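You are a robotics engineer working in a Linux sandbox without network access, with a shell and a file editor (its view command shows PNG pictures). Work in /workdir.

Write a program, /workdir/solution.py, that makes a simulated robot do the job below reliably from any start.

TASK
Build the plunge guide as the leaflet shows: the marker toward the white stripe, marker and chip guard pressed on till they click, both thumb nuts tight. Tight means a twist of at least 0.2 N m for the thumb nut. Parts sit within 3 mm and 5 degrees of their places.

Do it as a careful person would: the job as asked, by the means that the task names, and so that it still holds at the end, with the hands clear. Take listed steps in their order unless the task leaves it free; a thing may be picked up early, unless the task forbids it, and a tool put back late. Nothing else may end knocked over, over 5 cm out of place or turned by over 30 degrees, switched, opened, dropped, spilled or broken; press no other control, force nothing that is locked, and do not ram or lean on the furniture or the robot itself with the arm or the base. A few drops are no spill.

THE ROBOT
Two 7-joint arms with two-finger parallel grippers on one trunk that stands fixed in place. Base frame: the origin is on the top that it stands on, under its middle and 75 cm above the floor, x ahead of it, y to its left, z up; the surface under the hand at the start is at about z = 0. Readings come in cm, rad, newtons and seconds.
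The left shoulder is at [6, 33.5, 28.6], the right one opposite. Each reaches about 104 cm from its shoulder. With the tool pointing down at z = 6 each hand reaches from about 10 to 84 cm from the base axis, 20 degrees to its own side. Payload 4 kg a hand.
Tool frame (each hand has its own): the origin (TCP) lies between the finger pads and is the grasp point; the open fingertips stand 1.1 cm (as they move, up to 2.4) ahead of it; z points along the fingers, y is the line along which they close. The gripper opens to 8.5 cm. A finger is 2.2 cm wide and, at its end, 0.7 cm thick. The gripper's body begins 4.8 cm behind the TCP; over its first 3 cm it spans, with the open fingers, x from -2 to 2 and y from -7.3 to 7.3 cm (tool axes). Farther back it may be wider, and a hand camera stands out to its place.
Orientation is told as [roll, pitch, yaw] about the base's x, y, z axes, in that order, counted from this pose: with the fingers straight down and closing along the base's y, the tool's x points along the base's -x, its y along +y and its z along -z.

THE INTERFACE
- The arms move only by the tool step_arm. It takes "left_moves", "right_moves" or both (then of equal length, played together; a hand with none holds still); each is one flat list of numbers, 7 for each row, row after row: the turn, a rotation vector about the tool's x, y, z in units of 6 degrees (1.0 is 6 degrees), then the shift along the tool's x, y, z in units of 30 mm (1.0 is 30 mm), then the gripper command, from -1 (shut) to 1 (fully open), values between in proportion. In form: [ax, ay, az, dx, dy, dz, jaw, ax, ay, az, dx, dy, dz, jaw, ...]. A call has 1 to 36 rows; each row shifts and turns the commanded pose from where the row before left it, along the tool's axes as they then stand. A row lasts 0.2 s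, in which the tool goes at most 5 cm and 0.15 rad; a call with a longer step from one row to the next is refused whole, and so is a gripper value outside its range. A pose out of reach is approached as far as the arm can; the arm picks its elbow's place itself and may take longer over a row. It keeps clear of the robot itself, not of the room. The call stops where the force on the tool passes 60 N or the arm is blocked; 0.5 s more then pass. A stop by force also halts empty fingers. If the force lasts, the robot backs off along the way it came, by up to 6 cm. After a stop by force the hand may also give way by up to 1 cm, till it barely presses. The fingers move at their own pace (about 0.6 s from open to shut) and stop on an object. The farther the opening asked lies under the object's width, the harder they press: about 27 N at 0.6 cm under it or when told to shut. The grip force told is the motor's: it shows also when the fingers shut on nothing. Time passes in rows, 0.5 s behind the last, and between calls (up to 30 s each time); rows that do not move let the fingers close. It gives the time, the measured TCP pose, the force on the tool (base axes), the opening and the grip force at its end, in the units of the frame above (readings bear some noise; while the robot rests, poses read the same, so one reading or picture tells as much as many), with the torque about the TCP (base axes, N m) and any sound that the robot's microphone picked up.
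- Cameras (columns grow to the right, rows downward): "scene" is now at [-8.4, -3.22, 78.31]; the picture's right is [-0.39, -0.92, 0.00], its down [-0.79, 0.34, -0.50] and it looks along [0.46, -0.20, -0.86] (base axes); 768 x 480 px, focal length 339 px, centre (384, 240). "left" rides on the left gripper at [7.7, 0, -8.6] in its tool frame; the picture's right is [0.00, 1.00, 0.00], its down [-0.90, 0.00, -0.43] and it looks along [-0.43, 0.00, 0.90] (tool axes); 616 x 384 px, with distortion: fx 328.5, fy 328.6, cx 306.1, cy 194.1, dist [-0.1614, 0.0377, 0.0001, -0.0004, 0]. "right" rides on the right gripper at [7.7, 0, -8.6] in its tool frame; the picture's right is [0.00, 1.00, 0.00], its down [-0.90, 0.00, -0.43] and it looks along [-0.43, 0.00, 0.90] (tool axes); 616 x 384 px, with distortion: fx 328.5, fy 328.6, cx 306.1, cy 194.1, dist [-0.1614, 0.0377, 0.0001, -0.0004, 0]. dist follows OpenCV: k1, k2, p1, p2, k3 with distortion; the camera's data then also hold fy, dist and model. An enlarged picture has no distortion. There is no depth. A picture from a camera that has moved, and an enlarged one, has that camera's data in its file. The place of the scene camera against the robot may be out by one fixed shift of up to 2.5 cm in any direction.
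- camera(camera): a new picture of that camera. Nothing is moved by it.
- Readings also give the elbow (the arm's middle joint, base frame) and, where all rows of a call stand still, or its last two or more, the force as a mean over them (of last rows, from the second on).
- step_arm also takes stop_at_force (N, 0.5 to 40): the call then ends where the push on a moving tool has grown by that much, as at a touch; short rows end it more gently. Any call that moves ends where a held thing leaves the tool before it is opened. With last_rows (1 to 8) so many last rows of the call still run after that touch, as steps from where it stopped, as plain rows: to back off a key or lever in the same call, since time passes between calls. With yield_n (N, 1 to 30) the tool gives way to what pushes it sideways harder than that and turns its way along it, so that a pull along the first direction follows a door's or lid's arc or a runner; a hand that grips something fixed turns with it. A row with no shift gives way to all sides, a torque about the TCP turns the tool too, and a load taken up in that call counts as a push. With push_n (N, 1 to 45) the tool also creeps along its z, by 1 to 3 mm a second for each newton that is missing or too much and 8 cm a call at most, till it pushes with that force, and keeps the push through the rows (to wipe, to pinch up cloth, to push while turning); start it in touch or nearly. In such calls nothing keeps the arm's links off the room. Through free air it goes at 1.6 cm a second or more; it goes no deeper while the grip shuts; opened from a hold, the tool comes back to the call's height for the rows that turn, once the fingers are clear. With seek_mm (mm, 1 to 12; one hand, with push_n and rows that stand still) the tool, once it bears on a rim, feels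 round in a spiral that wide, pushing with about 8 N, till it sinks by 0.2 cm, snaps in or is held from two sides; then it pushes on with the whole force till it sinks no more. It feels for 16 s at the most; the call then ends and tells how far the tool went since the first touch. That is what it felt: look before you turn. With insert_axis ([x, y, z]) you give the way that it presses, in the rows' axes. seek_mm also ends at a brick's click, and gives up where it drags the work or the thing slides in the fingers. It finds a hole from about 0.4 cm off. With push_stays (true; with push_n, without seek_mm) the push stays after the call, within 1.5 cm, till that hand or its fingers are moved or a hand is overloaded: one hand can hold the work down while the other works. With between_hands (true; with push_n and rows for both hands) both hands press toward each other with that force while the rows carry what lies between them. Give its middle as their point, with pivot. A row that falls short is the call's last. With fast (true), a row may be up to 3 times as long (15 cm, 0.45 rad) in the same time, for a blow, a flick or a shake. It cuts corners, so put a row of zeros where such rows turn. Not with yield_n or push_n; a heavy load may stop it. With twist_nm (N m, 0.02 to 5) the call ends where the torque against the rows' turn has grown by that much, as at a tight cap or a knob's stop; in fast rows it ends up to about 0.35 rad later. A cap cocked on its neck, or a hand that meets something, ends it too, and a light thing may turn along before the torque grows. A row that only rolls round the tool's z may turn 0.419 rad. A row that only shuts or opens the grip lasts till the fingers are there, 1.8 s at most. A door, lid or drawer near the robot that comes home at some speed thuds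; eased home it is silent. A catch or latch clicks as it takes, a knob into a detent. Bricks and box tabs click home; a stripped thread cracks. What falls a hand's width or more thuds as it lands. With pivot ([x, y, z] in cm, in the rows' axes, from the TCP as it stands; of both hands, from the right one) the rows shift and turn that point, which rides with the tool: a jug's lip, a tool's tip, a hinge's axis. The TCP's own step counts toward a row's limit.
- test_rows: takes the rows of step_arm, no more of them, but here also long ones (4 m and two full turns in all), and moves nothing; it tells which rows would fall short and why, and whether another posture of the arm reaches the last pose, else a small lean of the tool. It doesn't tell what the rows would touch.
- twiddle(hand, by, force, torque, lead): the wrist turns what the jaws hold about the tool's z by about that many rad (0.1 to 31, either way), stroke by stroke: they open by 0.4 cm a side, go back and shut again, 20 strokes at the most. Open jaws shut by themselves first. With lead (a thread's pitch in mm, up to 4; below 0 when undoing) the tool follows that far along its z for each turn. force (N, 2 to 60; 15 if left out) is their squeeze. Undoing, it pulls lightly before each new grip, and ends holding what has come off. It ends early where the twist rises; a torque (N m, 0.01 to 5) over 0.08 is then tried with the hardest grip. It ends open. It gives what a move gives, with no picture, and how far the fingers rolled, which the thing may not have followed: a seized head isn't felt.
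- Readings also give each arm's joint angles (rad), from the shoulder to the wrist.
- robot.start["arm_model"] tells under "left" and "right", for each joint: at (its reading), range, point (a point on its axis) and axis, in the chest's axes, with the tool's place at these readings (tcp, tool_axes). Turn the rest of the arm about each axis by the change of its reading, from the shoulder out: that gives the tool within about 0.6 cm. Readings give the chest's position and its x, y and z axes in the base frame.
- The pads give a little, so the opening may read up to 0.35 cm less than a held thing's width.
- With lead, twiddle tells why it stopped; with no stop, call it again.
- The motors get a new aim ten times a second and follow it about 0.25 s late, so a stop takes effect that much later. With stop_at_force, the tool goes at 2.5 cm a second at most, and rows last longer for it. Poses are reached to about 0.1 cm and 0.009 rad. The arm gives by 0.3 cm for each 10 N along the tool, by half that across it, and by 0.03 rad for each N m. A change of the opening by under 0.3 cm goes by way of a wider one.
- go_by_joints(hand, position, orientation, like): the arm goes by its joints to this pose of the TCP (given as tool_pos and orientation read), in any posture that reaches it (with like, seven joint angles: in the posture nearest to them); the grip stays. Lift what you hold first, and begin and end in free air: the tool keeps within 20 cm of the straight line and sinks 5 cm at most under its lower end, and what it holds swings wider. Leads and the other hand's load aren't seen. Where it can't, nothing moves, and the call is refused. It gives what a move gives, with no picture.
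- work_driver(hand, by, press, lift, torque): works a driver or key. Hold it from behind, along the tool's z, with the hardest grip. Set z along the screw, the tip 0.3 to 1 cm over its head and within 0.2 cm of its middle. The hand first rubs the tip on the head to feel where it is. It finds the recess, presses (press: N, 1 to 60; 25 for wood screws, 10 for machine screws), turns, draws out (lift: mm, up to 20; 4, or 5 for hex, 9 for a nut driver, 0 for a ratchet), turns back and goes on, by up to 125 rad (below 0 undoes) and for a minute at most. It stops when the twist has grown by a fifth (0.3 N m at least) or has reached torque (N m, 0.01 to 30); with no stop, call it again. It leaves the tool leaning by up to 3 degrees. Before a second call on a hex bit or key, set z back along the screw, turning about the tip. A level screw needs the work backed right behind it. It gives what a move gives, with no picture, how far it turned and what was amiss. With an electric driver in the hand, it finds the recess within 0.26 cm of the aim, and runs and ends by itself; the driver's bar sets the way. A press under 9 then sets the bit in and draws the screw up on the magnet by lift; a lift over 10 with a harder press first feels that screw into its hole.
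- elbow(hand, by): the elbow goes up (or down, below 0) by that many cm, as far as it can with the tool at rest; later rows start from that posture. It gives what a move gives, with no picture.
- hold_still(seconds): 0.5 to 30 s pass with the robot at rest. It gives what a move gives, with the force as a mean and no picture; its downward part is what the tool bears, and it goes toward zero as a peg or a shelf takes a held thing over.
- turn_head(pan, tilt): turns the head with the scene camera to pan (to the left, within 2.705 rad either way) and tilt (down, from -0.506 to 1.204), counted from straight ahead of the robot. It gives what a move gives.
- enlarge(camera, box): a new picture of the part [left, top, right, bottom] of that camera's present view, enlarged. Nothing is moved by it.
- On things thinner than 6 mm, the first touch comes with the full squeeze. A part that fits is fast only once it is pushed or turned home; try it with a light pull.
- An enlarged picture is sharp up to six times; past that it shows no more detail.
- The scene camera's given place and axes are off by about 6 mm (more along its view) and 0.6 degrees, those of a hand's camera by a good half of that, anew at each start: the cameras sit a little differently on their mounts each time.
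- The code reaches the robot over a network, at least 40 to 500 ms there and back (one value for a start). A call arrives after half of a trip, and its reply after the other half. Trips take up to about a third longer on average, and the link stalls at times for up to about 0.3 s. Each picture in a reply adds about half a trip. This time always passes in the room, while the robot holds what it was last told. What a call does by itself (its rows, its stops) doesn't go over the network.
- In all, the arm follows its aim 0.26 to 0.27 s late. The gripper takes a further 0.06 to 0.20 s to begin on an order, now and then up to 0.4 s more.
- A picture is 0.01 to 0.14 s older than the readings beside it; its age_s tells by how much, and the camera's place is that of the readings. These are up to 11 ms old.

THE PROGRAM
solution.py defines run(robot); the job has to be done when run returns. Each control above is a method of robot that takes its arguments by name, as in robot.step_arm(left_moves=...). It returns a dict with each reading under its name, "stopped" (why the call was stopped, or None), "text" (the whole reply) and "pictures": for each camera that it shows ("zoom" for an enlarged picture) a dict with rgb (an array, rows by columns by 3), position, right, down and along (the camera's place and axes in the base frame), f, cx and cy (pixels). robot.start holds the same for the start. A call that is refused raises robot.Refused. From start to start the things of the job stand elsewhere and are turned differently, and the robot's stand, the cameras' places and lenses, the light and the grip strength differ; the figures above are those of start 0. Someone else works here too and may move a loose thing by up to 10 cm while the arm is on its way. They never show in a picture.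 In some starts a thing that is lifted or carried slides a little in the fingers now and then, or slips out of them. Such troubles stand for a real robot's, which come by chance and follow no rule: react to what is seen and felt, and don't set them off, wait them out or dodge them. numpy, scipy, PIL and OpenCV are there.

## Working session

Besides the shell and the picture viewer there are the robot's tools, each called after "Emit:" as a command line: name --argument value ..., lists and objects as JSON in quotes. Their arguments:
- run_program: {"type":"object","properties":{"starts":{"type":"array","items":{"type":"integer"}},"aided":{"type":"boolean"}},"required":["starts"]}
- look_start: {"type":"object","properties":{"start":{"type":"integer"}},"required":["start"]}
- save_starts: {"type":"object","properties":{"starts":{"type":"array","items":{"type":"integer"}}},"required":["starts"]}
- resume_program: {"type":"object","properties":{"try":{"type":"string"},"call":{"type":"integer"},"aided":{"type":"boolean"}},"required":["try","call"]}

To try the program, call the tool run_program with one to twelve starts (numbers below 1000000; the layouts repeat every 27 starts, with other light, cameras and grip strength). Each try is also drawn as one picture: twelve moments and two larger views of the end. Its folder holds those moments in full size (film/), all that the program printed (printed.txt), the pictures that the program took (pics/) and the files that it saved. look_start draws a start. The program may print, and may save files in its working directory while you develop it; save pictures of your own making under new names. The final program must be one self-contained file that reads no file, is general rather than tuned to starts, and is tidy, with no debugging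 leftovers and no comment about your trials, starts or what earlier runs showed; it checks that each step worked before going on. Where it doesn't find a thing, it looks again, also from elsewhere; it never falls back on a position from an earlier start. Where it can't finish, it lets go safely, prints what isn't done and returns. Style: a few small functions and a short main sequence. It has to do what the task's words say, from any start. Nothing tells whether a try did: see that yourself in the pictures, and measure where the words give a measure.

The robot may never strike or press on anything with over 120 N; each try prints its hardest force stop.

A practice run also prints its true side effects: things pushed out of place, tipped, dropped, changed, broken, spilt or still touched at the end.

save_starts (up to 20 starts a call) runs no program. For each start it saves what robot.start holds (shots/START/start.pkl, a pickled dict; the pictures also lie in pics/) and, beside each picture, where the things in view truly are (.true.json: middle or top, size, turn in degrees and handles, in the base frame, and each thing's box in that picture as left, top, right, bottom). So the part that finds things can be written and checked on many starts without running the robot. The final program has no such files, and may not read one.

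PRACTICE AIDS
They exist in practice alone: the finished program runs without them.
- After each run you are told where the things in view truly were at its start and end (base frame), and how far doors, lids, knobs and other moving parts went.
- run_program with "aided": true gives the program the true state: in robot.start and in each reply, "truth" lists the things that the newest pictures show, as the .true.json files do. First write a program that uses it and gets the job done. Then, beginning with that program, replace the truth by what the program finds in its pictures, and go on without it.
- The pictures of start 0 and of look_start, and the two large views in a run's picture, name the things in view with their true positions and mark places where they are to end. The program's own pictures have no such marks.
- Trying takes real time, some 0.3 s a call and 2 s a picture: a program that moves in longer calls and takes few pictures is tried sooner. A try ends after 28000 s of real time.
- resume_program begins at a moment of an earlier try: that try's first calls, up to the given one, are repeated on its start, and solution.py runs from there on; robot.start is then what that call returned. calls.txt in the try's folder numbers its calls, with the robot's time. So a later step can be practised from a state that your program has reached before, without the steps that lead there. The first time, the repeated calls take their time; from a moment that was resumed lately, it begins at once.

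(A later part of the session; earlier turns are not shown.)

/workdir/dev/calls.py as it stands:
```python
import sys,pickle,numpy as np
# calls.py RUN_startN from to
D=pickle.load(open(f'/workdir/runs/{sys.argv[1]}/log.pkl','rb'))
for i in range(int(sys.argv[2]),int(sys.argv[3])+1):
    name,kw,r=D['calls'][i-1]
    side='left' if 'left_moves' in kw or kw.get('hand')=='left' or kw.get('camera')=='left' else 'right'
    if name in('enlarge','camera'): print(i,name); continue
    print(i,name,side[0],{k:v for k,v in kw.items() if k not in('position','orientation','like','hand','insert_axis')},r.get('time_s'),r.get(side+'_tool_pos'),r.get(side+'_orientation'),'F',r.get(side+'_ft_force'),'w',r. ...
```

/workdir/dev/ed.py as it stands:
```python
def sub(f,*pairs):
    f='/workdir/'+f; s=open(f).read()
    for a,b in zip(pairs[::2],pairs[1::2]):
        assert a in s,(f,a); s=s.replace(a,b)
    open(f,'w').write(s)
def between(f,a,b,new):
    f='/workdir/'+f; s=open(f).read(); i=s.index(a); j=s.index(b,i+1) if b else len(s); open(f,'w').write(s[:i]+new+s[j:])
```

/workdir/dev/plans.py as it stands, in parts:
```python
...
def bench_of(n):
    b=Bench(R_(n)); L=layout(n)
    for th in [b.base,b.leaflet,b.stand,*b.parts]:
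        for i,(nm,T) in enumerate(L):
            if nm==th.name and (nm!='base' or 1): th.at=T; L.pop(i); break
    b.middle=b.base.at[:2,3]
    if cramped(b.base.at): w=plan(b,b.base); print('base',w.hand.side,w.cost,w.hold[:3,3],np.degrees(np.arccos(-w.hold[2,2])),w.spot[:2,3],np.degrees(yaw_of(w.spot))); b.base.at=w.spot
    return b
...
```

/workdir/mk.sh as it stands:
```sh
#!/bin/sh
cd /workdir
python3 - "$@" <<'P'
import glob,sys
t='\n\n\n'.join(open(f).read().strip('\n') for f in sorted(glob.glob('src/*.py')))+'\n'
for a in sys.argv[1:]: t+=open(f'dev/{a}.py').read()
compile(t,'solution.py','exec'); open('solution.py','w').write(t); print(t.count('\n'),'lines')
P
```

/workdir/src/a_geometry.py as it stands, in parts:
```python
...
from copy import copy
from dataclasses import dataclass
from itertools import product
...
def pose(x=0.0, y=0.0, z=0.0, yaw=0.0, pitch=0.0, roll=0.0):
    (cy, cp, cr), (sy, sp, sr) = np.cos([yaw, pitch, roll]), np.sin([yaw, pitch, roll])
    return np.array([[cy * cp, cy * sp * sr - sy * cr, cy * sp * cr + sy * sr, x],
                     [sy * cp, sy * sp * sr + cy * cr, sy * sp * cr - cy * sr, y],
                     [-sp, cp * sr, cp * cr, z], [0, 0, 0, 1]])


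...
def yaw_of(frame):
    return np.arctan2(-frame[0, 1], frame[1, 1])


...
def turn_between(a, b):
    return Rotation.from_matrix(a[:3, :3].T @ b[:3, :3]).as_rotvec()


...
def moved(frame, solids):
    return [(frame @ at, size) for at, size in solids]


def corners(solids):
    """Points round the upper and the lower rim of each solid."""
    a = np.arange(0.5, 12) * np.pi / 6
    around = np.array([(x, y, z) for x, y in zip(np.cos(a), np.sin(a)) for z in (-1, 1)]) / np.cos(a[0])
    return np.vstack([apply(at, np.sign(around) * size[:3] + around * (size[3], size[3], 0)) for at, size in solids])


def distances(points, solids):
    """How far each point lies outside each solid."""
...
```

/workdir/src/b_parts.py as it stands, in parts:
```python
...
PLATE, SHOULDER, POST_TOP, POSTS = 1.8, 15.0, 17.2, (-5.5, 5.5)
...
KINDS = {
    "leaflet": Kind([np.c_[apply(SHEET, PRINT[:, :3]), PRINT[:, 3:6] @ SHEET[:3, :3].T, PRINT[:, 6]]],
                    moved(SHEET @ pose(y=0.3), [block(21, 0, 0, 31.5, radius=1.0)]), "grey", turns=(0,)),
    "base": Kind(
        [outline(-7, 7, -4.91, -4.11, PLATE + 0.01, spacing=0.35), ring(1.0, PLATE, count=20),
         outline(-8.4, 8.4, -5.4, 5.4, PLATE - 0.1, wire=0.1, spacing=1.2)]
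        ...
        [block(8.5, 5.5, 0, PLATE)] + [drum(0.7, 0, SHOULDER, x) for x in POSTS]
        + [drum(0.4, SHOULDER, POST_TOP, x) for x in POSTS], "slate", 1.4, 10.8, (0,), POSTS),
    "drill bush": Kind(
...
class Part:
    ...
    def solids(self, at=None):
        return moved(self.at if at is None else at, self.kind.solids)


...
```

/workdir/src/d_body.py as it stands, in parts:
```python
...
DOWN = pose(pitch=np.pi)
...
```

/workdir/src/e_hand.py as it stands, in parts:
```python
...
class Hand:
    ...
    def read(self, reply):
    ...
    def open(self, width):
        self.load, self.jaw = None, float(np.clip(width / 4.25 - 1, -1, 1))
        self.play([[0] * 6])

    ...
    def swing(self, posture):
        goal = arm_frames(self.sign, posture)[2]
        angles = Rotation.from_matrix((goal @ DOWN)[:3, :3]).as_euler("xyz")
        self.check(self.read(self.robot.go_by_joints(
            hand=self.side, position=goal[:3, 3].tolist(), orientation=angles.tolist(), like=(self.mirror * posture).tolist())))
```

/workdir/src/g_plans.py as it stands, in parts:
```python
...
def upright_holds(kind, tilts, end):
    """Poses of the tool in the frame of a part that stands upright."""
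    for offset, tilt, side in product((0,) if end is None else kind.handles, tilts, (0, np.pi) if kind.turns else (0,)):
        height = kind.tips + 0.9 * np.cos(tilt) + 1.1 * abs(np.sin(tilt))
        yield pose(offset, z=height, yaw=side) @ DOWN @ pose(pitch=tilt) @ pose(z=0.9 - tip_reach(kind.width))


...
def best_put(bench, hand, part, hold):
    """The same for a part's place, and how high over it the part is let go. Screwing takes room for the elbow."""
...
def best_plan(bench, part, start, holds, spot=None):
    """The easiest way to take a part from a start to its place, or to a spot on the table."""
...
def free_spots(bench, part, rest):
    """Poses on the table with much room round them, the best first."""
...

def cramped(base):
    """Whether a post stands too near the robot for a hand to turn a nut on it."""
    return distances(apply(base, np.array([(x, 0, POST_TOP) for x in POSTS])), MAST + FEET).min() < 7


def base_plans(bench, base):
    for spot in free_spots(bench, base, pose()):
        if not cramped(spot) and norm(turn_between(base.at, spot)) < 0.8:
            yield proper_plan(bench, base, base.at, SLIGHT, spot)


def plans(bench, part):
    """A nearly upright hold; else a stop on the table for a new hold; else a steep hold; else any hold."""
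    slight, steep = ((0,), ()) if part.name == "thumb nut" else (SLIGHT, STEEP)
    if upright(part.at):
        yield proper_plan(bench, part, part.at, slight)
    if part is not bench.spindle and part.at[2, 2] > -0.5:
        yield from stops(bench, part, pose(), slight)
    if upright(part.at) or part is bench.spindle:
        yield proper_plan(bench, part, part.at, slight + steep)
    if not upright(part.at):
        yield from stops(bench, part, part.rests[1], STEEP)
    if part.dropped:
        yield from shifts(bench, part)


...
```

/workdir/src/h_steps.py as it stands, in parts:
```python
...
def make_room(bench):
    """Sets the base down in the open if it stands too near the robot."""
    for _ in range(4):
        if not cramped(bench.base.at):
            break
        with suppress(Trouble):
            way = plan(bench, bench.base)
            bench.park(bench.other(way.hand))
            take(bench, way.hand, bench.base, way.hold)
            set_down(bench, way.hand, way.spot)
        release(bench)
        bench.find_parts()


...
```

```bash
cd /workdir; sed -n 86,135p runs/020_start11/log.txt | cut -c1-170;  python3 dev/calls.py 020_start11 108 120 | cut -c1-200
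```

```text
[108 140s]   > step_arm hardest press of base, trunk or arm so far: 38 N | stops so far: 1
[109 141s]   > step_arm hardest press of base, trunk or arm so far: 38 N | stops so far: 1
[110 141s]   fit#67 base l 0.86 at [  7.41 -17.61   0.  ] p0 d [-0.    0.03  0.  ] [0.  0.  0.3] true-off [ 0.01 -0.01  0.  ] tilt 0 yaw -0.2
[110 141s]   fit#68 base l 0.90 at [  7.42 -17.66   0.  ] p0 d [0.05 0.01 0.  ] [ 0.  -0.5 -0.1] true-off [0.02 0.01 0.  ] tilt 0 yaw -0.3
[110 141s] take left base done w 1.41 q [-1.5  0.5 -0.1  1.8  0.   0.9  0.1] cpu 0.6
[111 143s]   > step_arm hardest press of base, trunk or arm so far: 38 N | stops so far: 1
[112 145s]   > step_arm hardest press of base, trunk or arm so far: 38 N | stops so far: 1
[113 151s]   > go_by_joints hardest press of base, trunk or arm so far: 38 N | stops so far: 1
[114 153s]   > step_arm hardest press of base, trunk or arm so far: 38 N | stops so far: 1
[115 153s]   fit#69 base l 0.15 at [29.58 12.34  7.87] p2 d [ 0.39 -0.03 -0.05] [-0.1 -1.2 -0. ] true-off [-1.55 -1.47  2.77] tilt 30 yaw -1.3
[115 153s]   fit#70 base l 0.22 at [31.89 14.44  6.23] p10 d [0.19 0.08 0.09] [ 0.2 -1.1  0.1] true-off [-0.5  -0.55  1.  ] tilt 30 yaw -1.1
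[116 155s]   > step_arm hardest press of base, trunk or arm so far: 38 N | stops so far: 1 | stopped in row 7 (left hand): F; the commanded pose now lies on the row's lin
[117 156s]   > step_arm hardest press of base, trunk or arm so far: 38 N | stops so far: 1
[118 158s]   > step_arm hardest press of base, trunk or arm so far: 38 N | stops so far: 1
[118 158s] set_down left done w 2.34 q [-0.6  0.1  0.1  1.9 -0.   1.2  1.8] cpu 0.6
[118 158s] RELEASE None
[119 161s]   > go_by_joints hardest press of base, trunk or arm so far: 38 N | stops so far: 1
[121 170s]   > go_by_joints hardest press of base, trunk or arm so far: 38 N | stops so far: 1
[123 170s]   fit#71 base r 0.21 at [30.05 13.    0.  ] p0 d [ 0.05 -0.02  0.  ] [ 0.   0.  -1.3] true-off [-3.95 -3.5   0.  ] tilt 0 yaw -1.9
[124 170s]   fit#72 base l 0.38 at [30.42 12.98  0.  ] p0 d [0.03 0.02 0.  ] [0. 0. 0.] true-off [-3.58 -3.52  0.  ] tilt 0 yaw 0.2
[125 170s]   fit#73 base l 0.80 at [34.05 16.52  0.  ] p0 d [ 0.02 -0.02  0.  ] [0.  0.  0.3] true-off [0.05 0.02 0.  ] tilt 0 yaw 0.2
[126 170s]   fit#74 drill bush r 0.00 at [34.05 16.52  0.4 ] p0 d [-0.  0.  0.] [0. 0. 0.] true-off [37.85 31.82  0.4 ] tilt 0
[127 170s]   fit#75 drill bush l 0.46 at [33.43 16.29  0.4 ] p0 d [0.08 0.04 0.  ] [0. 0. 0.] true-off [37.23 31.59  0.4 ] tilt 0
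[128 170s]   fit#76 drill bush l 0.43 at [ -6.29 -28.19   1.35] p90 d [0.   0.17 0.  ] [ 1.5  0.  -0. ] true-off [ -3.43 -11.85  -0.05] tilt 0
[128 170s]   fit#77 drill bush l 0.20 at [ -7.8  -26.66   1.35] p90 d [0.   0.02 0.08] [-4.  0.  0.] true-off [ -2.94 -12.28  -0.05] tilt 0
[128 170s]   fit#78 drill bush l 0.19 at [ -7.78 -26.64   1.35] p90 d [0.   0.1  0.07] [-2.  0.  0.] true-off [ -2.92 -12.27  -0.05] tilt 0
[128 170s]   fit#79 drill bush l 0.14 at [ -6.73 -25.08   0.84] p72 d [ 0.01 -0.23  0.02] [-0.3 -0.   0.1] true-off [ -2.46 -11.02  -0.11] tilt 0
[129 170s]   fit#80 drill bush l 0.22 at [ -8.88 -27.93   1.35] p90 d [0.   0.19 0.04] [-6.8  0.   0. ] true-off [ -3.97 -13.48  -0.05] tilt 0
[129 170s]   fit#81 drill bush l 0.22 at [ -7.33 -30.13   0.84] p72 d [ 0.02 -0.38  0.05] [ 0.6 -0.  -0.2] true-off [ -4.55 -13.97  -0.11] tilt 0
[129 170s]   fit#82 drill bush l 0.32 at [ -7.31 -29.12   1.35] p90 d [ 0.    0.03 -0.02] [ 1.  0. -0.] true-off [ -4.46 -12.79  -0.05] tilt 0
[129 170s]   fit#83 drill bush l 0.34 at [ -7.27 -29.08   1.35] p90 d [0.   0.07 0.01] [ 4.4  0.  -0. ] true-off [ -4.42 -12.75  -0.05] tilt 0
[130 170s]   fit#84 drill bush l 0.41 at [ -6.61 -28.48   1.35] p90 d [ 0.   -0.25 -0.03] [-0.1  0.   0. ] true-off [ -3.75 -12.14  -0.05] tilt 0
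[130 170s]   fit#85 drill bush l 0.45 at [ -6.63 -28.49   1.35] p90 d [ 0.   -0.05 -0.  ] [ 1.4  0.  -0. ] true-off [ -3.77 -12.16  -0.05] tilt 0
[130 170s]   fit#86 drill bush l 0.23 at [ -6.09 -28.68   0.84] p72 d [ 0.01 -0.33  0.03] [ 0.4  0.  -0.1] true-off [ -3.32 -12.53  -0.11] tilt 0
[130 170s]   fit#87 drill bush l 0.20 at [ -7.7  -26.54   1.35] p90 d [0.   0.05 0.07] [-7.  0.  0.] true-off [ -2.79 -12.1   -0.05] tilt 0
[131 170s]   fit#88 drill bush l 0.21 at [29.3  14.6   2.64] p72 d [0.01 0.07 0.04] [ 1.5  0.  -0.5] true-off [32.19 30.88  1.69] tilt 0
[131 170s]   fit#89 drill bush l 0.24 at [30.18 15.42  2.64] p72 d [-0.   0.1 -0. ] [ 1.   0.  -0.3] true-off [33.08 31.7   1.69] tilt 0
[131 170s]   fit#90 drill bush l 0.29 at [27.47 16.13  2.64] p72 d [ 0.02 -0.06  0.05] [-1.6  0.   0.5] true-off [32.49 30.9   1.69] tilt 0
[131 170s]   fit#91 drill bush l 0.28 at [27.46 16.12  2.64] p72 d [ 0.02 -0.06  0.05] [-1.8  0.   0.6] true-off [32.48 30.89  1.69] tilt 0
[132 170s]   fit#92 drill bush l 0.23 at [35.92 21.71  2.64] p72 d [-0.01 -0.04 -0.04] [-1.2  0.   0.4] true-off [38.81 37.98  1.69] tilt 0
[132 170s]   fit#93 drill bush l 0.17 at [34.95 22.79  3.15] p90 d [ 0.   -0.19  0.02] [-0.4  0.   0. ] true-off [37.77 39.08  1.75] tilt 0
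[132 170s]   fit#94 drill bush l 0.18 at [33.16 24.75  3.15] p90 d [ 0.   -0.11 -0.08] [-1.5  0.   0. ] true-off [37.91 39.02  1.75] tilt 0
[132 170s]   fit#95 drill bush l 0.12 at [32.98 25.23  2.64] p72 d [-0.    0.01 -0.  ] [ 0.8  0.  -0.3] true-off [37.58 39.47  1.69] tilt 0
[133 170s]   fit#96 drill bush l 0.46 at [29.25 14.46  3.15] p90 d [ 0.   -0.03 -0.01] [-2.  0.  0.] true-off [31.66 29.68  1.75] tilt 0
[133 170s]   fit#97 drill bush l 0.44 at [26.44 14.73  3.15] p90 d [ 0.   -0.08 -0.04] [-4.9  0.   0. ] true-off [31.64 30.1   1.75] tilt 0
[133 170s]   fit#98 drill bush l 0.19 at [28.5  13.79  2.64] p72 d [ 0.   -0.01  0.  ] [-0.1  0.   0. ] true-off [31.4  30.06  1.69] tilt 0
[133 170s]   fit#99 drill bush l 0.30 at [27.31 15.91  2.64] p72 d [ 0.   -0.28  0.  ] [-4.   0.   1.3] true-off [32.37 30.78  1.69] tilt 0
[134 198s]   > go_by_joints hardest press of base, trunk or arm so far: 38 N | stops so far: 1
[136 199s]   > step_arm the left upper arm leant on something, up to 18 N | hardest press of base, trunk or arm so far: 38 N | stops so far: 2 | stopped in row 5 (left ha
[137 199s]   fit#100 base r 0.00 at [34.05 16.52  0.  ] p0 d [-0.  0.  0.] [0. 0. 0.] true-off [0.05 0.02 0.  ] tilt 0 yaw 0.2
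108 step_arm l {'left_moves': 1} 139.9 [7.84, -12.18, 13.25] [-0.009, 0.002, 1.492] F [0.0, 0.0, 1.0] w 2.63 0.0 
109 step_arm l {'left_moves': 1} 140.9 [7.73, -12.16, 13.23] [-0.005, 0.002, 1.49] F [-2.4, -0.3, 0.0] w 1.41 23.2 
110 enlarge
111 step_arm l {'left_moves': 5} 142.9 [7.95, -12.14, 21.24] [-0.003, 0.005, 1.492] F [0.1, -0.5, -10.9] w 1.41 22.6 
112 step_arm l {'left_moves': 7} 145.2 [7.82, -12.2, 48.2] [-0.002, 0.002, 1.492] F [-0.6, 0.3, -11.7] w 1.41 22.5 
113 go_by_joints l {} 150.9 [33.78, 16.52, 48.26] [-0.002, 0.001, 0.782] F [-0.7, 0.0, -10.8] w 1.41 22.4 
114 step_arm l {'left_moves': 7} 152.9 [33.66, 16.53, 21.12] [-0.009, 0.002, 0.775] F [-0.3, 1.0, -10.5] w 1.41 22.4 
115 enlarge
116 step_arm l {'left_moves': 15, 'stop_at_force': 4} 155.1 [33.95, 16.53, 18.82] [-0.007, 0.0, 0.775] F [0.1, 0.2, -10.6] w 1.41 22.1 stopped in row 7 (left hand): the force on the too
117 step_arm l {'left_moves': 1} 156.1 [33.9, 16.48, 18.87] [-0.009, 0.0, 0.775] F [0.5, -0.3, -0.2] w 2.34 0.2 
118 step_arm l {'left_moves': 5} 157.7 [33.86, 16.46, 26.95] [-0.009, 0.0, 0.775] F [0.4, 1.0, 0.7] w 2.34 0.0 
119 go_by_joints r {} 160.6 [24.04, -39.41, 42.0] [0.002, 0.201, -3.142] F [0.4, 0.2, 0.1] w 8.5 0.1 
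120 camera
```

```bash
cd /workdir; python3 - <<'P'
import sys; sys.path.insert(0,'dev')
from ed import *
between('src/g_plans.py','def base_plans','def plans','''def nut_strain(bench, spot):
    """How awkward the worse of the two posts would be for its nut, with the base on a spot."""
    trial, hold = copy(bench), next(upright_holds(KINDS["thumb nut"], (0,), None))
    trial.base = replace(bench.base, at=spot)
    return max(min(best_put(trial, hand, nut, hold)[0] for hand in bench.hands) for nut in bench.parts[-2:])


def base_plans(bench, base):
    """Ways to set the base down in the open. The fingers close on a post along the base, so that it can't swing."""
    holds = [pose(x, z=13.2, yaw=side) @ DOWN for x, side in product(POSTS, (np.pi / 2, -np.pi / 2))]
    for spot in free_spots(bench, base, pose()):
        if not cramped(spot) and norm(turn_between(base.at, spot)) < 0.8 and nut_strain(bench, spot) < 3:
            yield best_plan(bench, base, base.at, holds, spot)


''')
sub('src/a_geometry.py','import dataclass','import dataclass, replace')
sub('src/b_parts.py','"slate", 1.4, 10.8, (0,), POSTS)','"slate", 1.4, turns=(0,))')
P
./mk.sh; python3 dev/plans.py 11; cat > /tmp/t.py <<'P'
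import sys; sys.argv=['x']
exec(open('/workdir/dev/plans.py').read())
cr=cramped; cramped=lambda a:False
b=bench_of(11); cramped=cr
print(nut_strain(b,b.base.at))
for s in free_spots(b,b.base,pose()):
    pts=corners(moved(s,b.base.kind.solids))
    print(s[:2,3].round(),np.degrees(yaw_of(s)).round(),cramped(s),round(nut_strain(b,s),1),distances(pts,b.solids(b.base)).min().round(1))
P
python3 /tmp/t.py
```

```text
1378 lines
base left 5.581692639609411 [-5.5  0.  13.2] 0.0 [30.   4.4] -90.00000000000001
11 [30.   4.4] dril:l0(2.4) chip:r0(1.4) spri:l40@1>18,-10>l0(1.3) spri:l0(1.3) carr:r40@3>16,-8>l0(0.0) mark:r0(1.4) bear:l0(3.6) spin:r0(0.0) brid:r40@-1>16,-2>l20(6.0) thum:l0@-0>16,0>r0(2.0) thum:l0@-0>16,0>r0(2.1)
inf
[30.  8.] 135.0 False 0.0 6.0
[30.  8.] -45.0 False 0.0 6.0
[30. 12.] 45.0 False inf 6.1
[30. 12.] -135.0 False inf 6.1
[30.  4.] 90.0 False 0.0 5.1
[30.  4.] -90.0 False 0.0 5.1
[26. 14.] -90.0 False inf 3.3
[26. 14.] 90.0 False inf 3.3
[30.  0.] -0.0 False 0.0 3.3
[30.  0.] 180.0 False 0.0 3.3
[ 16. -12.] -0.0 False 0.5 2.5
[ 16. -12.] 180.0 False 0.5 2.5
[ 20. -50.] 90.0 False 0.7 2.7
[ 20. -50.] -90.0 False 0.7 2.7
[ 20. -38.] 90.0 False 0.9 2.1
[ 20. -38.] -90.0 False 0.9 2.1
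[ 16. -44.] 135.0 True inf 2.6
[ 16. -44.] -45.0 True inf 2.6
```

```bash
cd /workdir; cat > /tmp/t.py <<'P'
import sys; sys.argv=['x']
exec(open('/workdir/dev/plans.py').read())
cramped=lambda a:False
print([round(float(nut_strain(b,b.base.at)),1) for b in map(bench_of,range(27))])
P
python3 /tmp/t.py; python3 - <<'P'
import sys; sys.path.insert(0,'/workdir/dev')
from ed import *
between('src/g_plans.py','def cramped','def base_plans','''def cramped(bench, spot):
    """Whether, with the base on a spot, no hand has the room to turn a nut on one of its posts."""
    trial, hold = copy(bench), next(upright_holds(KINDS["thumb nut"], (0,), None))
    trial.base = replace(bench.base, at=spot)
    return any(min(best_put(trial, hand, nut, hold)[0] for hand in bench.hands) > 3 for nut in bench.parts[-2:])


''')
sub('src/g_plans.py','if not cramped(spot) and norm(turn_between(base.at, spot)) < 0.8 and nut_strain(bench, spot) < 3:','if norm(turn_between(base.at, spot)) < 0.5 and not cramped(bench, spot):')
sub('src/h_steps.py','cramped(bench.base.at)','cramped(bench, bench.base.at)')
sub('dev/plans.py','cramped(b.base.at)','cramped(b,b.base.at)')
P
grep -n cramped dev/*.py; ./mk.sh; python3 dev/plans.py 11; ./mk.sh wrap quick
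```

```text
[0.0, 0.0, 0.0, 0.0, 0.0, 0.0, 0.0, 0.4, 0.0, 0.1, 0.0, inf, 0.0, 0.0, 0.0, 0.0, 0.0, 0.0, 0.0, 0.0, 0.0, 0.0, 0.0, 0.0, 0.0, 0.0, 0.0]
dev/plans.py:21:    if cramped(b,b.base.at): w=plan(b,b.base); print('base',w.hand.side,w.cost,w.hold[:3,3],np.degrees(np.arccos(-w.hold[2,2])),w.spot[:2,3],np.degrees(yaw_of(w.spot))); b.base.at=w.spot
1373 lines
base left 5.581692639609411 [-5.5  0.  13.2] 0.0 [30.   4.4] -90.00000000000001
11 [30.   4.4] dril:l0(2.4) chip:r0(1.4) spri:l40@1>18,-10>l0(1.3) spri:l0(1.3) carr:r40@3>16,-8>l0(0.0) mark:r0(1.4) bear:l0(3.6) spin:r0(0.0) brid:r40@-1>16,-2>l20(6.0) thum:l0@-0>16,0>r0(2.0) thum:l0@-0>16,0>r0(2.1)
1454 lines
```

Emit:
run_program --starts '[11,21,26,7]' --aided true

```text
start 11: the program ran to its end; ended at 1575 s after 905 calls; force stops 0; side effects: none; picture: runs/021_start11/film.png
truly, at the start (base frame, cm): plunge guide base middle [7.4, -17.6, 8.6], turned -94.0 degrees; drill bush middle [-3.8, -15.3, 1.4], turned -118.0 degrees; green spring middle [9.9, -0.6, 2.8], turned -115.0 degrees; green spring middle [19.5, 1.6, 2.8], turned -60.0 degrees; guide carriage middle [-5.3, -35.5, 1.5], turned -85.0 degrees; flanged bearing middle [-5.2, 9.2, 1.2], turned -65.0 degrees; drill spindle middle [13.2, 17.9, 7.8], turned -105.0 degrees; guide bridge middle [5.4, -50.9, 1.6], turned 0.0 degrees; chip guard middle [10.6, 7.6, 1.7], turned -55.0 degrees; tracking marker middle [0.7, -58.9, 1.7], turned -101.0 degrees; thumb nut middle [17.3, -19.6, 0.9], turned -106.0 degrees; thumb nut middle [22.5, -27.4, 0.9], turned -79.0 degrees; leaflet middle [37.9, -29.9, 13.3], turned -87.0 degrees
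truly, at the end (base frame, cm): plunge guide base middle [30.1, 4.7, 8.6], turned -90.0 degrees; green spring middle [30.1, -0.8, 4.6], turned -41.0 degrees; green spring middle [30.0, 10.1, 4.6], turned -75.0 degrees; guide carriage middle [28.5, 4.7, 8.8], turned -90.0 degrees; flanged bearing middle [30.1, 4.7, 10.3], turned 35.0 degrees; drill spindle middle [30.1, 4.7, 9.7], turned -119.0 degrees; guide bridge middle [13.6, -37.2, 0.6], turned 92.0 degrees; chip guard middle [30.1, 4.7, 3.5], turned -40.0 degrees; tracking marker middle [26.1, 4.7, 10.2], turned 4.0 degrees; thumb nut middle [17.3, -19.6, 0.9], turned -106.0 degrees; thumb nut middle [22.5, -27.4, 0.9], turned -79.0 degrees
trouble: the spring slipped out
trouble: the fingers missed the spring
trouble: the left arm has no free way
trouble: the carriage slipped out
trouble: the left arm has no free way
trouble: the bridge slipped out
trouble: the bridge slipped out
trouble: the fingers missed the bridge
trouble: the fingers missed the bridge
trouble: the fingers missed the bridge
trouble: the fingers missed the bridge
trouble: the fingers missed the bridge
trouble: the fingers missed the bridge
trouble: the fingers missed the bridge
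trouble: the fingers missed the bridge
trouble: the fingers missed the bridge
trouble: the fingers missed the bridge
trouble: the fingers missed the bridge
the bridge can't be fitted; not done: bridge, thumb nut, thumb nut

start 21: the program ran to its end; ended at 614 s after 372 calls; force stops 0; side effects: none; picture: runs/021_start21/film.png
truly, at the start (base frame, cm): plunge guide base middle [24.2, 10.6, 8.6], turned -86.0 degrees; drill bush middle [13.7, 21.1, 1.4], turned -56.0 degrees; green spring middle [14.6, 16.0, 2.8], turned -69.0 degrees; green spring middle [36.8, 30.5, 2.8], turned -56.0 degrees; guide carriage middle [11.5, -0.1, 1.5], turned -79.0 degrees; flanged bearing middle [30.4, 35.6, 1.2], turned -57.0 degrees; drill spindle middle [40.0, 37.8, 7.8], turned -103.0 degrees; guide bridge middle [13.1, -19.5, 1.6], turned -32.0 degrees; chip guard middle [25.4, 27.6, 1.7], turned -67.0 degrees; tracking marker middle [30.0, -23.3, 1.7], turned -87.0 degrees; thumb nut middle [22.3, -9.1, 0.9], turned -113.0 degrees; thumb nut middle [29.2, -12.3, 0.9], turned -61.0 degrees; leaflet middle [49.4, 0.0, 13.3], turned -107.0 degrees; spindle stand middle [40.0, 37.7, 3.0], turned -103.0 degrees
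truly, at the end (base frame, cm): plunge guide base middle [24.2, 10.6, 8.6], turned -85.0 degrees; drill bush middle [24.2, 10.6, 1.8], turned 36.0 degrees; green spring middle [24.6, 5.1, 4.6], turned -71.0 degrees; green spring middle [23.7, 16.1, 4.6], turned -118.0 degrees; guide carriage middle [22.6, 10.5, 8.8], turned -85.0 degrees; flanged bearing middle [24.2, 10.6, 10.3], turned -67.0 degrees; drill spindle middle [24.2, 10.6, 9.7], turned -99.0 degrees; guide bridge middle [24.2, 10.6, 15.6], turned -85.0 degrees; chip guard middle [24.2, 10.6, 3.5], turned -93.0 degrees; tracking marker middle [20.2, 10.3, 10.2], turned -82.0 degrees; thumb nut middle [23.7, 16.1, 17.7], turned -90.0 degrees; thumb nut middle [24.6, 5.1, 17.7], turned -47.0 degrees
trouble: the carriage isn't where it was

start 26: the program ran to its end; ended at 709 s after 349 calls; force stops 0; side effects: none; picture: runs/021_start26/film.png
truly, at the start (base frame, cm): plunge guide base middle [23.0, 7.7, 8.6], turned -95.0 degrees; drill bush middle [12.5, 21.7, 1.4], turned -65.0 degrees; green spring middle [28.9, 23.5, 2.8], turned -65.0 degrees; green spring middle [26.7, 31.2, 2.8], turned -49.0 degrees; guide carriage middle [10.7, 1.8, 1.5], turned -89.0 degrees; flanged bearing middle [14.2, 34.8, 1.2], turned -71.0 degrees; drill spindle middle [27.3, 40.0, 7.8], turned -65.0 degrees; guide bridge middle [14.6, -17.3, 1.6], turned 33.0 degrees; chip guard middle [20.8, 24.5, 1.7], turned -62.0 degrees; tracking marker middle [15.5, -26.0, 1.7], turned -93.0 degrees; thumb nut middle [24.5, -8.6, 0.9], turned -93.0 degrees; thumb nut middle [29.9, -10.4, 0.9], turned -115.0 degrees; spindle stand middle [27.3, 40.0, 3.0], turned -65.0 degrees; leaflet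 middle [50.3, 0.6, 13.3], turned -106.0 degrees
truly, at the end (base frame, cm): plunge guide base middle [23.0, 7.6, 8.6], turned -95.0 degrees; drill bush middle [23.0, 7.6, 1.8], turned 79.0 degrees; green spring middle [23.5, 13.1, 4.6], turned -60.0 degrees; green spring middle [22.5, 2.2, 4.6], turned -32.0 degrees; guide carriage middle [21.4, 7.8, 8.8], turned -95.0 degrees; flanged bearing middle [23.0, 7.6, 10.3], turned -169.0 degrees; drill spindle middle [23.0, 7.6, 9.7], turned -140.0 degrees; guide bridge middle [23.0, 7.6, 15.6], turned 85.0 degrees; chip guard middle [23.0, 7.6, 3.5], turned -97.0 degrees; tracking marker middle [19.0, 8.0, 10.2], turned 81.0 degrees; thumb nut middle [22.4, 2.2, 17.7], turned -91.0 degrees; thumb nut middle [23.5, 13.1, 17.7], turned -109.0 degrees
trouble: the left arm has no free way

start 7: the program ran to its end; ended at 595 s after 354 calls; force stops 0; side effects: none; picture: runs/021_start7/film.png
truly, at the start (base frame, cm): plunge guide base middle [23.1, -10.8, 8.6], turned -108.0 degrees; drill bush middle [7.8, -6.2, 1.4], turned -73.0 degrees; green spring middle [34.1, -5.8, 2.8], turned -88.0 degrees; green spring middle [25.8, 11.5, 2.8], turned 1.0 degrees; guide carriage middle [18.6, -32.9, 1.5], turned -96.0 degrees; flanged bearing middle [7.5, 15.6, 1.2], turned -62.0 degrees; drill spindle middle [33.6, 18.8, 7.8], turned -125.0 degrees; guide bridge middle [37.7, -43.0, 1.6], turned 16.0 degrees; chip guard middle [18.1, 6.4, 1.7], turned -65.0 degrees; tracking marker middle [24.5, -53.1, 1.7], turned -68.0 degrees; thumb nut middle [31.6, -26.7, 0.9], turned -93.0 degrees; thumb nut middle [31.4, -33.5, 0.9], turned -64.0 degrees; leaflet middle [51.6, -14.8, 13.3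], turned -96.0 degrees; bridge rest middle [37.7, -43.0, 0.5], turned 14.0 degrees; spindle stand middle [33.5, 18.8, 3.0], turned -125.0 degrees
truly, at the end (base frame, cm): plunge guide base middle [23.1, -10.8, 8.6], turned -108.0 degrees; drill bush middle [23.1, -10.9, 1.8], turned -47.0 degrees; green spring middle [24.8, -5.6, 4.6], turned -79.0 degrees; green spring middle [21.4, -16.1, 4.6], turned -36.0 degrees; guide carriage middle [21.6, -10.4, 8.8], turned -108.0 degrees; flanged bearing middle [23.1, -10.9, 10.3], turned -109.0 degrees; drill spindle middle [23.1, -10.9, 9.7], turned -151.0 degrees; guide bridge middle [23.1, -10.8, 15.6], turned 72.0 degrees; chip guard middle [23.1, -10.8, 3.5], turned -68.0 degrees; tracking marker middle [19.3, -9.6, 10.2], turned -41.0 degrees; thumb nut middle [24.8, -5.6, 17.7], turned 5.0 degrees; thumb nut middle [21.4, -16.1, 17.7], turned 46.0 degrees
trouble: the fingers missed the drill bush
```

```bash
cd /workdir; python3 dev/story.py 021 11 | cut -c1-200 | head -70; grep -c leant runs/021_start*/log.txt; grep -n "fit.* base" runs/021_start11/log.txt | grep -v "tilt 0" | head -3; grep -n "no free way" runs/021_start*/log.txt
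```

```text
== 021_start11
   143 > step_arm stopped in row 2 (left hand): the held thing left the tool
   143 RELEASE None
      found #146 drill bush 0.87 [ -3.82 -15.33 0. ] p0 true-off [-0.02 -0.03 0. ] tilt 0
   188 plan drill bush done left 0 cost 2.4 via None
   205 SLID [ 0.01 -0. -0.16] [-0. -0.6 -0. ]
   276 > step_arm stopped in row 6 (right hand): the held thing left the tool
   276 RELEASE the spring slipped out
      found #181 spring 0.76 [9.83 0.64 1.12] p90 true-off [ 0.03 -0.11 -0.08] tilt 90
   286 plan spring done right 90 cost 10.4 via [ 16.179 -41.215 1.12 ]
   292 plan spring done left 90 cost 8.0 via [19.821 -5.574 1.12 ]
   315 plan spring done left 60 cost 16.5 via [16. -5.394 0. ]
   324 RELEASE the fingers missed the spring
      found #207 spring 0.91 [20.06 -3.71 1.12] p90 true-off [-0.06 0.1 -0.08] tilt 90
   335 plan spring done right 50 cost 22.4 via [16. 4.606 0. ]
   357 plan spring done left 0 cost 5.7 via None
   374 SLID [-0.01 0.02 0.19] [ 0.1 -2. -0. ]
   396 RELEASE the left arm has no free way
   414 plan carriage done right 40 cost 10.6 via [16. -7.394 0. ]
   427 REFUSED go_by_joints it found no way there; nothing moved
   430 SLID [ 0.17 -0.02 -0.22] [-0.2 -4.4 -0. ]
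   435 plan carriage done left 0 cost 2.0 via None
   447 RELEASE the carriage slipped out
      found #249 carriage 0.81 [19.04 -9.78 0. ] p0 true-off [-0.06 0.06 0. ] tilt 0 yaw -0.3
   458 plan carriage done right 0 cost 2.8 via None
   516 RELEASE the left arm has no free way
   521 plan bearing done left 0 cost 5.5 via None
   588 > step_arm stopped in row 5 (right hand): the held thing left the tool
   588 RELEASE the bridge slipped out
      found #339 bridge 0.90 [ 4.59 -49.17 1. ] p0 true-off [-0.01 0.03 0. ] tilt 0 yaw 0.0
   631 plan bridge done right 20 cost 12.8 via [16. -1.394 0. ]
   644 > go_by_joints the right upper arm leant on something, up to 20 N | heard: thud | stopped (right hand): the held thing left the tool
   644 RELEASE the bridge slipped out
      found #353 bridge 0.76 [ 13.54 -37.23 0. ] p0 true-off [-0.06 -0.03 0. ] tilt 180 yaw 0.0
   652 plan bridge done right 40 cost 17.9 via [16. -1.394 0. ]
   663 RELEASE the fingers missed the bridge
      found #365 bridge 0.76 [ 13.4 -37.29 0. ] p0 true-off [-0.2 -0.09 0. ] tilt 180 yaw 179.7
   674 plan bridge done right 40 cost 20.1 via [16. -1.394 0. ]
   685 RELEASE the fingers missed the bridge
      found #381 bridge 0.77 [ 13.38 -37.28 0. ] p0 true-off [-0.22 -0.08 0. ] tilt 180 yaw -0.3
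   697 plan bridge done right 40 cost 22.1 via [16. -1.394 0. ]
   709 RELEASE the fingers missed the bridge
      found #393 bridge 0.77 [ 13.57 -37.23 0. ] p0 true-off [-0.03 -0.03 0. ] tilt 180 yaw -180.0
   720 plan bridge done right 40 cost 23.9 via [16. -1.394 0. ]
   726 plan bridge done right 40 cost 25.6 via [16. -1.394 0. ]
   736 RELEASE the fingers missed the bridge
      found #410 bridge 0.77 [ 13.52 -37.24 0. ] p0 true-off [-0.08 -0.04 0. ] tilt 180 yaw 0.1
   747 plan bridge done right 40 cost 27.9 via [16. -1.394 0. ]
   758 RELEASE the fingers missed the bridge
      found #422 bridge 0.77 [ 13.55 -37.22 0. ] p0 true-off [-0.05 -0.02 0. ] tilt 180 yaw -180.0
   769 plan bridge done right 40 cost 29.9 via [16. -1.394 0. ]
   780 RELEASE the fingers missed the bridge
      found #434 bridge 0.77 [ 13.37 -37.27 0. ] p0 true-off [-0.23 -0.07 0. ] tilt 180 yaw -0.3
   791 plan bridge done right 40 cost 32.2 via [16. -1.394 0. ]
   803 RELEASE the fingers missed the bridge
      found #446 bridge 0.76 [ 13.41 -37.32 0. ] p0 true-off [-0.19 -0.12 0. ] tilt 180 yaw -0.3
   814 plan bridge done right 40 cost 34.0 via [16. -1.394 0. ]
   825 RELEASE the fingers missed the bridge
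   836 plan bridge done right 40 cost 35.9 via [16. -1.394 0. ]
   847 RELEASE the fingers missed the bridge
      found #470 bridge 0.76 [ 13.55 -37.24 0. ] p0 true-off [-0.05 -0.04 0. ] tilt 180 yaw -179.9
   858 plan bridge done right 40 cost 37.9 via [16. -1.394 0. ]
   869 RELEASE the fingers missed the bridge
      found #482 bridge 0.75 [ 13.38 -37.3 0. ] p0 true-off [-0.22 -0.1 0. ] tilt 180 yaw -0.3
   880 plan bridge done right 40 cost 40.1 via [16. -1.394 0. ]
   891 RELEASE the fingers missed the bridge
      found #494 bridge 0.78 [ 13.53 -37.21 0. ] p0 true-off [-0.07 -0.01 0. ] tilt 180 yaw -179.9
   902 RELEASE the bridge can't be fitted
   904 END real 2326
runs/021_start11/log.txt:1
runs/021_start21/log.txt:0
runs/021_start26/log.txt:0
runs/021_start7/log.txt:0
93:[142 179s]   fit#86 base l 0.21 at [30.61  4.22  8.77] p2 d [0.07 0.28 0.05] [ 0.6 -0.2  0.1] true-off [ 0.43 -0.17  7.66] tilt 1 yaw -0.3
94:[142 179s]   fit#87 base l 0.46 at [32.98  4.28  8.09] p12 d [-0.01 -0.09 -0.07] [-0.5  0.3  0.1] true-off [ 1.26 -0.17  6.81] tilt 1 yaw -0.0
runs/021_start11/log.txt:291:[396 632s] set_down left TROUBLE the left arm has no free way
runs/021_start11/log.txt:292:[396 632s] RELEASE the left arm has no free way
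runs/021_start11/log.txt:349:[516 850s] take left bearing TROUBLE the left arm has no free way
runs/021_start11/log.txt:350:[516 850s] RELEASE the left arm has no free way
runs/021_start26/log.txt:91:[164 318s] take left carriage TROUBLE the left arm has no free way
runs/021_start26/log.txt:92:[164 318s] RELEASE the left arm has no free way
```

```bash
cd /workdir; python3 dev/calls.py 021_start11 130 146 | cut -c1-190; echo; python3 dev/calls.py 021_start11 578 590 | cut -c1-190; echo;  python3 dev/calls.py 021_start11 634 666 | cut -c1-190; grep -n "^\[64[0-4]\|^\[66[0-3]" runs/021_start11/log.txt | cut -c1-250
```

```text
130 go_by_joints l {} 160.1 [7.71, -12.12, 48.15] [0.005, -0.002, 3.072] F [-0.3, -0.4, -0.3] w 2.63 0.1 
131 step_arm l {'left_moves': 7} 162.1 [7.72, -11.84, 21.19] [-0.005, 0.002, 3.067] F [0.0, 0.5, 0.4] w 2.63 0.1 
132 enlarge
133 step_arm l {'left_moves': 1} 163.3 [7.88, -12.12, 21.22] [0.002, -0.002, 3.063] F [0.1, -1.1, -0.3] w 2.63 0.1 
134 step_arm l {'left_moves': 17, 'stop_at_force': 6} 167.3 [7.95, -12.19, 13.22] [-0.007, 0.002, 3.063] F [-0.2, -0.5, 0.1] w 2.63 0.1 
135 step_arm l {'left_moves': 1} 168.0 [7.83, -12.12, 13.25] [0.002, -0.002, 3.074] F [0.0, 0.7, -0.5] w 2.63 0.1 
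136 step_arm l {'left_moves': 1} 169.0 [7.8, -12.1, 13.25] [0.007, 0.005, 3.072] F [-1.0, 0.2, 0.5] w 1.38 23.1 
137 enlarge
138 step_arm l {'left_moves': 5} 171.0 [7.82, -11.98, 21.23] [-0.012, 0.005, 3.073] F [0.3, -0.5, -11.6] w 1.38 23.0 
139 step_arm l {'left_moves': 7} 174.1 [8.11, -11.76, 48.25] [0.004, 0.005, 3.072] F [-0.4, -0.7, -10.8] w 1.38 23.1 
140 go_by_joints l {} 176.9 [29.96, 10.09, 48.28] [0.007, 0.0, -3.134] F [-0.2, -0.1, -11.7] w 1.38 22.7 
141 step_arm l {'left_moves': 7} 178.9 [30.18, 10.0, 21.73] [0.024, 0.017, 3.138] F [-0.1, -0.7, 2.3] w 1.45 0.3 
142 enlarge
143 step_arm l {'left_moves': 16, 'stop_at_force': 4} 180.1 [30.06, 10.19, 21.28] [0.003, 0.011, 3.138] F [0.0, 0.4, -0.8] w 0.0 18.7 stopped in row 2 (left hand): the held thing left 
144 step_arm l {'left_moves': 1} 181.9 [30.11, 10.28, 21.17] [0.003, 0.011, 3.138] F [-0.3, -0.2, 0.5] w 0.98 0.0 
145 step_arm l {'left_moves': 5} 183.4 [30.16, 10.29, 29.15] [0.005, 0.011, 3.138] F [0.4, 0.3, -0.2] w 0.98 0.1 
146 go_by_joints l {} 185.4 [39.04, 22.04, 42.04] [-0.002, 0.203, 3.138] F [0.2, 0.1, -0.5] w 0.98 0.0 

578 step_arm r {'right_moves': 1} 959.8 [30.11, 4.65, 24.64] [0.0, 0.0, -2.1] F [-0.1, 0.2, 0.7] w 4.62 0.0 
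579 step_arm r {'right_moves': 3} 961.2 [30.11, 4.65, 32.68] [0.0, 0.002, -2.1] F [-0.3, 1.0, -0.2] w 4.62 0.1 
580 go_by_joints r {} 971.3 [4.41, -50.82, 32.62] [0.0, -0.696, 0.002] F [-0.1, 0.2, -0.4] w 4.62 0.1 
581 step_arm r {'right_moves': 6} 973.0 [4.52, -50.94, 11.68] [0.003, -0.707, 0.002] F [0.4, 0.0, 0.8] w 4.62 0.2 
582 enlarge
583 step_arm r {'right_moves': 2} 974.3 [4.18, -50.79, 6.22] [0.003, -0.705, 0.004] F [0.4, -0.6, -0.1] w 4.62 0.1 
584 step_arm r {'right_moves': 6, 'stop_at_force': 6} 976.1 [4.24, -50.99, 3.56] [-0.008, -0.698, 0.009] F [-0.2, -0.3, 0.5] w 4.62 0.2 
585 step_arm r {'right_moves': 1} 976.8 [4.32, -50.86, 3.72] [-0.002, -0.689, 0.005] F [-0.2, -0.3, 0.0] w 4.62 0.0 
586 step_arm r {'right_moves': 1} 978.3 [4.3, -50.85, 3.74] [0.005, -0.693, 0.0] F [0.2, 0.6, -0.1] w 3.39 22.9 
587 enlarge
588 step_arm r {'right_moves': 5} 980.8 [4.25, -50.8, 11.71] [0.003, -0.691, -0.002] F [0.4, 0.5, 0.6] w 0.0 18.1 stopped in row 5 (right hand): the held thing left
589 step_arm r {'right_moves': 1} 981.9 [4.25, -50.8, 11.7] [0.003, -0.691, -0.002] F [-0.3, 0.1, 0.5] w 1.03 0.0 
590 step_arm r {'right_moves': 5} 983.5 [4.34, -50.79, 19.8] [0.002, -0.689, 0.0] F [-0.1, 0.2, 0.2] w 1.03 0.0 

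634 go_by_joints r {} 1090.4 [0.63, -51.24, 11.75] [0.001, -0.349, 0.49] F [0.4, 1.3, 1.2] w 4.61 0.0 
635 enlarge
636 enlarge
637 step_arm r {'right_moves': 2} 1096.7 [0.67, -51.34, 6.2] [0.002, -0.349, 0.485] F [-0.2, 0.5, -0.3] w 4.61 0.0 
638 step_arm r {'right_moves': 5, 'stop_at_force': 6} 1098.2 [0.56, -51.35, 3.74] [-0.005, -0.354, 0.491] F [1.0, -0.2, 0.0] w 4.61 0.0 
639 step_arm r {'right_moves': 1} 1099.0 [0.58, -51.32, 3.62] [0.002, -0.349, 0.487] F [-0.1, 0.3, 0.0] w 4.61 0.1 
640 step_arm r {'right_moves': 1} 1100.2 [0.58, -51.32, 3.62] [0.003, -0.349, 0.487] F [-0.2, 1.3, 0.7] w 3.42 22.8 
641 enlarge
642 step_arm r {'right_moves': 5} 1102.0 [0.68, -51.35, 11.72] [0.003, -0.347, 0.487] F [0.6, 0.2, -1.5] w 3.42 22.5 
643 step_arm r {'right_moves': 5} 1103.7 [0.66, -51.09, 28.66] [0.002, -0.347, 0.487] F [-0.7, -0.1, -1.2] w 3.42 22.6 
644 go_by_joints r {} 1108.4 [19.85, -37.92, 30.26] [0.0, -0.349, 2.632] F [0.1, 0.5, -0.4] w 0.01 17.2 stopped (right hand): the held thing left the tool
645 go_by_joints r {} 1110.7 [24.03, -39.4, 42.03] [0.0, 0.204, 3.14] F [-0.5, -0.1, 0.1] w 0.01 16.9 
646 camera
647 go_by_joints l {} 1115.1 [23.95, 4.62, 42.02] [-0.004, 0.201, 3.138] F [1.1, 0.6, -0.6] w 4.07 0.1 
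648 camera
649 enlarge
650 enlarge
651 enlarge
652 enlarge
653 go_by_joints l {} 1126.9 [40.07, 33.0, 50.01] [0.0, 0.0, -3.138] F [-0.3, -0.9, -0.4] w 4.07 0.0 
654 step_arm r {'right_moves': 1} 1128.1 [24.02, -39.41, 41.98] [0.0, 0.201, 3.14] F [-0.7, 0.3, 0.6] w 4.6 0.0 
655 go_by_joints r {} 1131.3 [13.55, -38.17, 37.64] [0.003, -0.696, 1.604] F [0.8, -0.4, -0.4] w 4.6 0.1 
656 step_arm r {'right_moves': 7} 1134.3 [13.55, -38.02, 21.79] [-0.006, -0.705, 1.613] F [-1.2, -0.6, 0.8] w 4.6 0.2 
657 enlarge
658 enlarge
659 step_arm r {'right_moves': 5} 1138.3 [13.55, -38.01, 21.82] [-0.005, -0.702, 1.613] F [-0.4, 0.3, -0.3] w 4.6 0.0 
660 step_arm r {'right_moves': 36, 'stop_at_force': 6} 1139.1 [13.55, -38.01, 21.82] [-0.005, -0.702, 1.613] F [0.3, -0.1, 0.0] w 4.6 0.2 
661 step_arm r {'right_moves': 3, 'stop_at_force': 6} 1139.9 [13.55, -38.01, 21.82] [-0.005, -0.702, 1.613] F [0.1, 0.7, 0.0] w 4.6 0.0 
662 step_arm r {'right_moves': 5} 1140.7 [13.55, -38.01, 21.82] [-0.005, -0.702, 1.613] F [0.7, 0.2, 0.3] w 4.6 0.1 
663 step_arm r {'right_moves': 1} 1141.8 [13.55, -38.01, 21.81] [-0.005, -0.702, 1.613] F [-0.6, 0.4, 0.3] w 0.01 16.8 
664 step_arm r {'right_moves': 1} 1142.8 [13.55, -38.01, 21.81] [-0.005, -0.702, 1.613] F [-0.6, 0.1, -0.2] w 1.01 0.1 
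665 step_arm r {'right_moves': 5} 1144.4 [13.62, -38.07, 29.72] [-0.005, -0.7, 1.614] F [-0.2, -0.2, 0.5] w 1.01 0.0 
666 step_arm r {'right_moves': 3} 1145.6 [13.69, -38.18, 38.67] [-0.005, -0.698, 1.614] F [-0.3, 1.1, 0.1] w 1.01 0.1 
454:[641 1100s]   fit#348 bridge r 0.83 at [  4.68 -49.18   1.  ] p0 d [ 0.02 -0.01  0.  ] [0.  0.  0.1] true-off [0.08 0.02 0.  ] tilt 0 yaw 0.1
455:[641 1100s]   fit#349 bridge r 0.82 at [  4.71 -49.16   0.98] p0 d [ 0.04  0.   -0.02] [-0.  -0.1 -0. ] true-off [ 0.11  0.04 -0.02] tilt 0 yaw 0.1
456:[641 1100s] take right bridge done w 3.42 q [-2.2  0.6  0.   2.4  0.4  0.5  0.2] cpu 5.2
457:[644 1108s]   > go_by_joints the right upper arm leant on something, up to 20 N | heard: thud | stopped (right hand): the held thing left the tool; the commanded pose is now the measured one
458:[644 1108s] set_down right TROUBLE the bridge slipped out
459:[644 1108s] RELEASE the bridge slipped out
476:[660 1139s]   > step_arm right hand out of reach, approached as far as the arm can: row 1 (row 1: the arm would meet the robot's body; short by 0.4 cm and 0.0 rad)
477:[661 1140s]   > step_arm right hand out of reach, approached as far as the arm can: row 1 (row 1: the arm would meet the robot's body; short by 0.5 cm and 0.0 rad)
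478:[662 1141s]   > step_arm right hand out of reach, approached as far as the arm can: row 1 (row 1: the arm would meet the robot's body; short by 3.8 cm and 0.0 rad)
479:[663 1142s] take right bridge TROUBLE the fingers missed the bridge
480:[663 1142s] RELEASE the fingers missed the bridge
```

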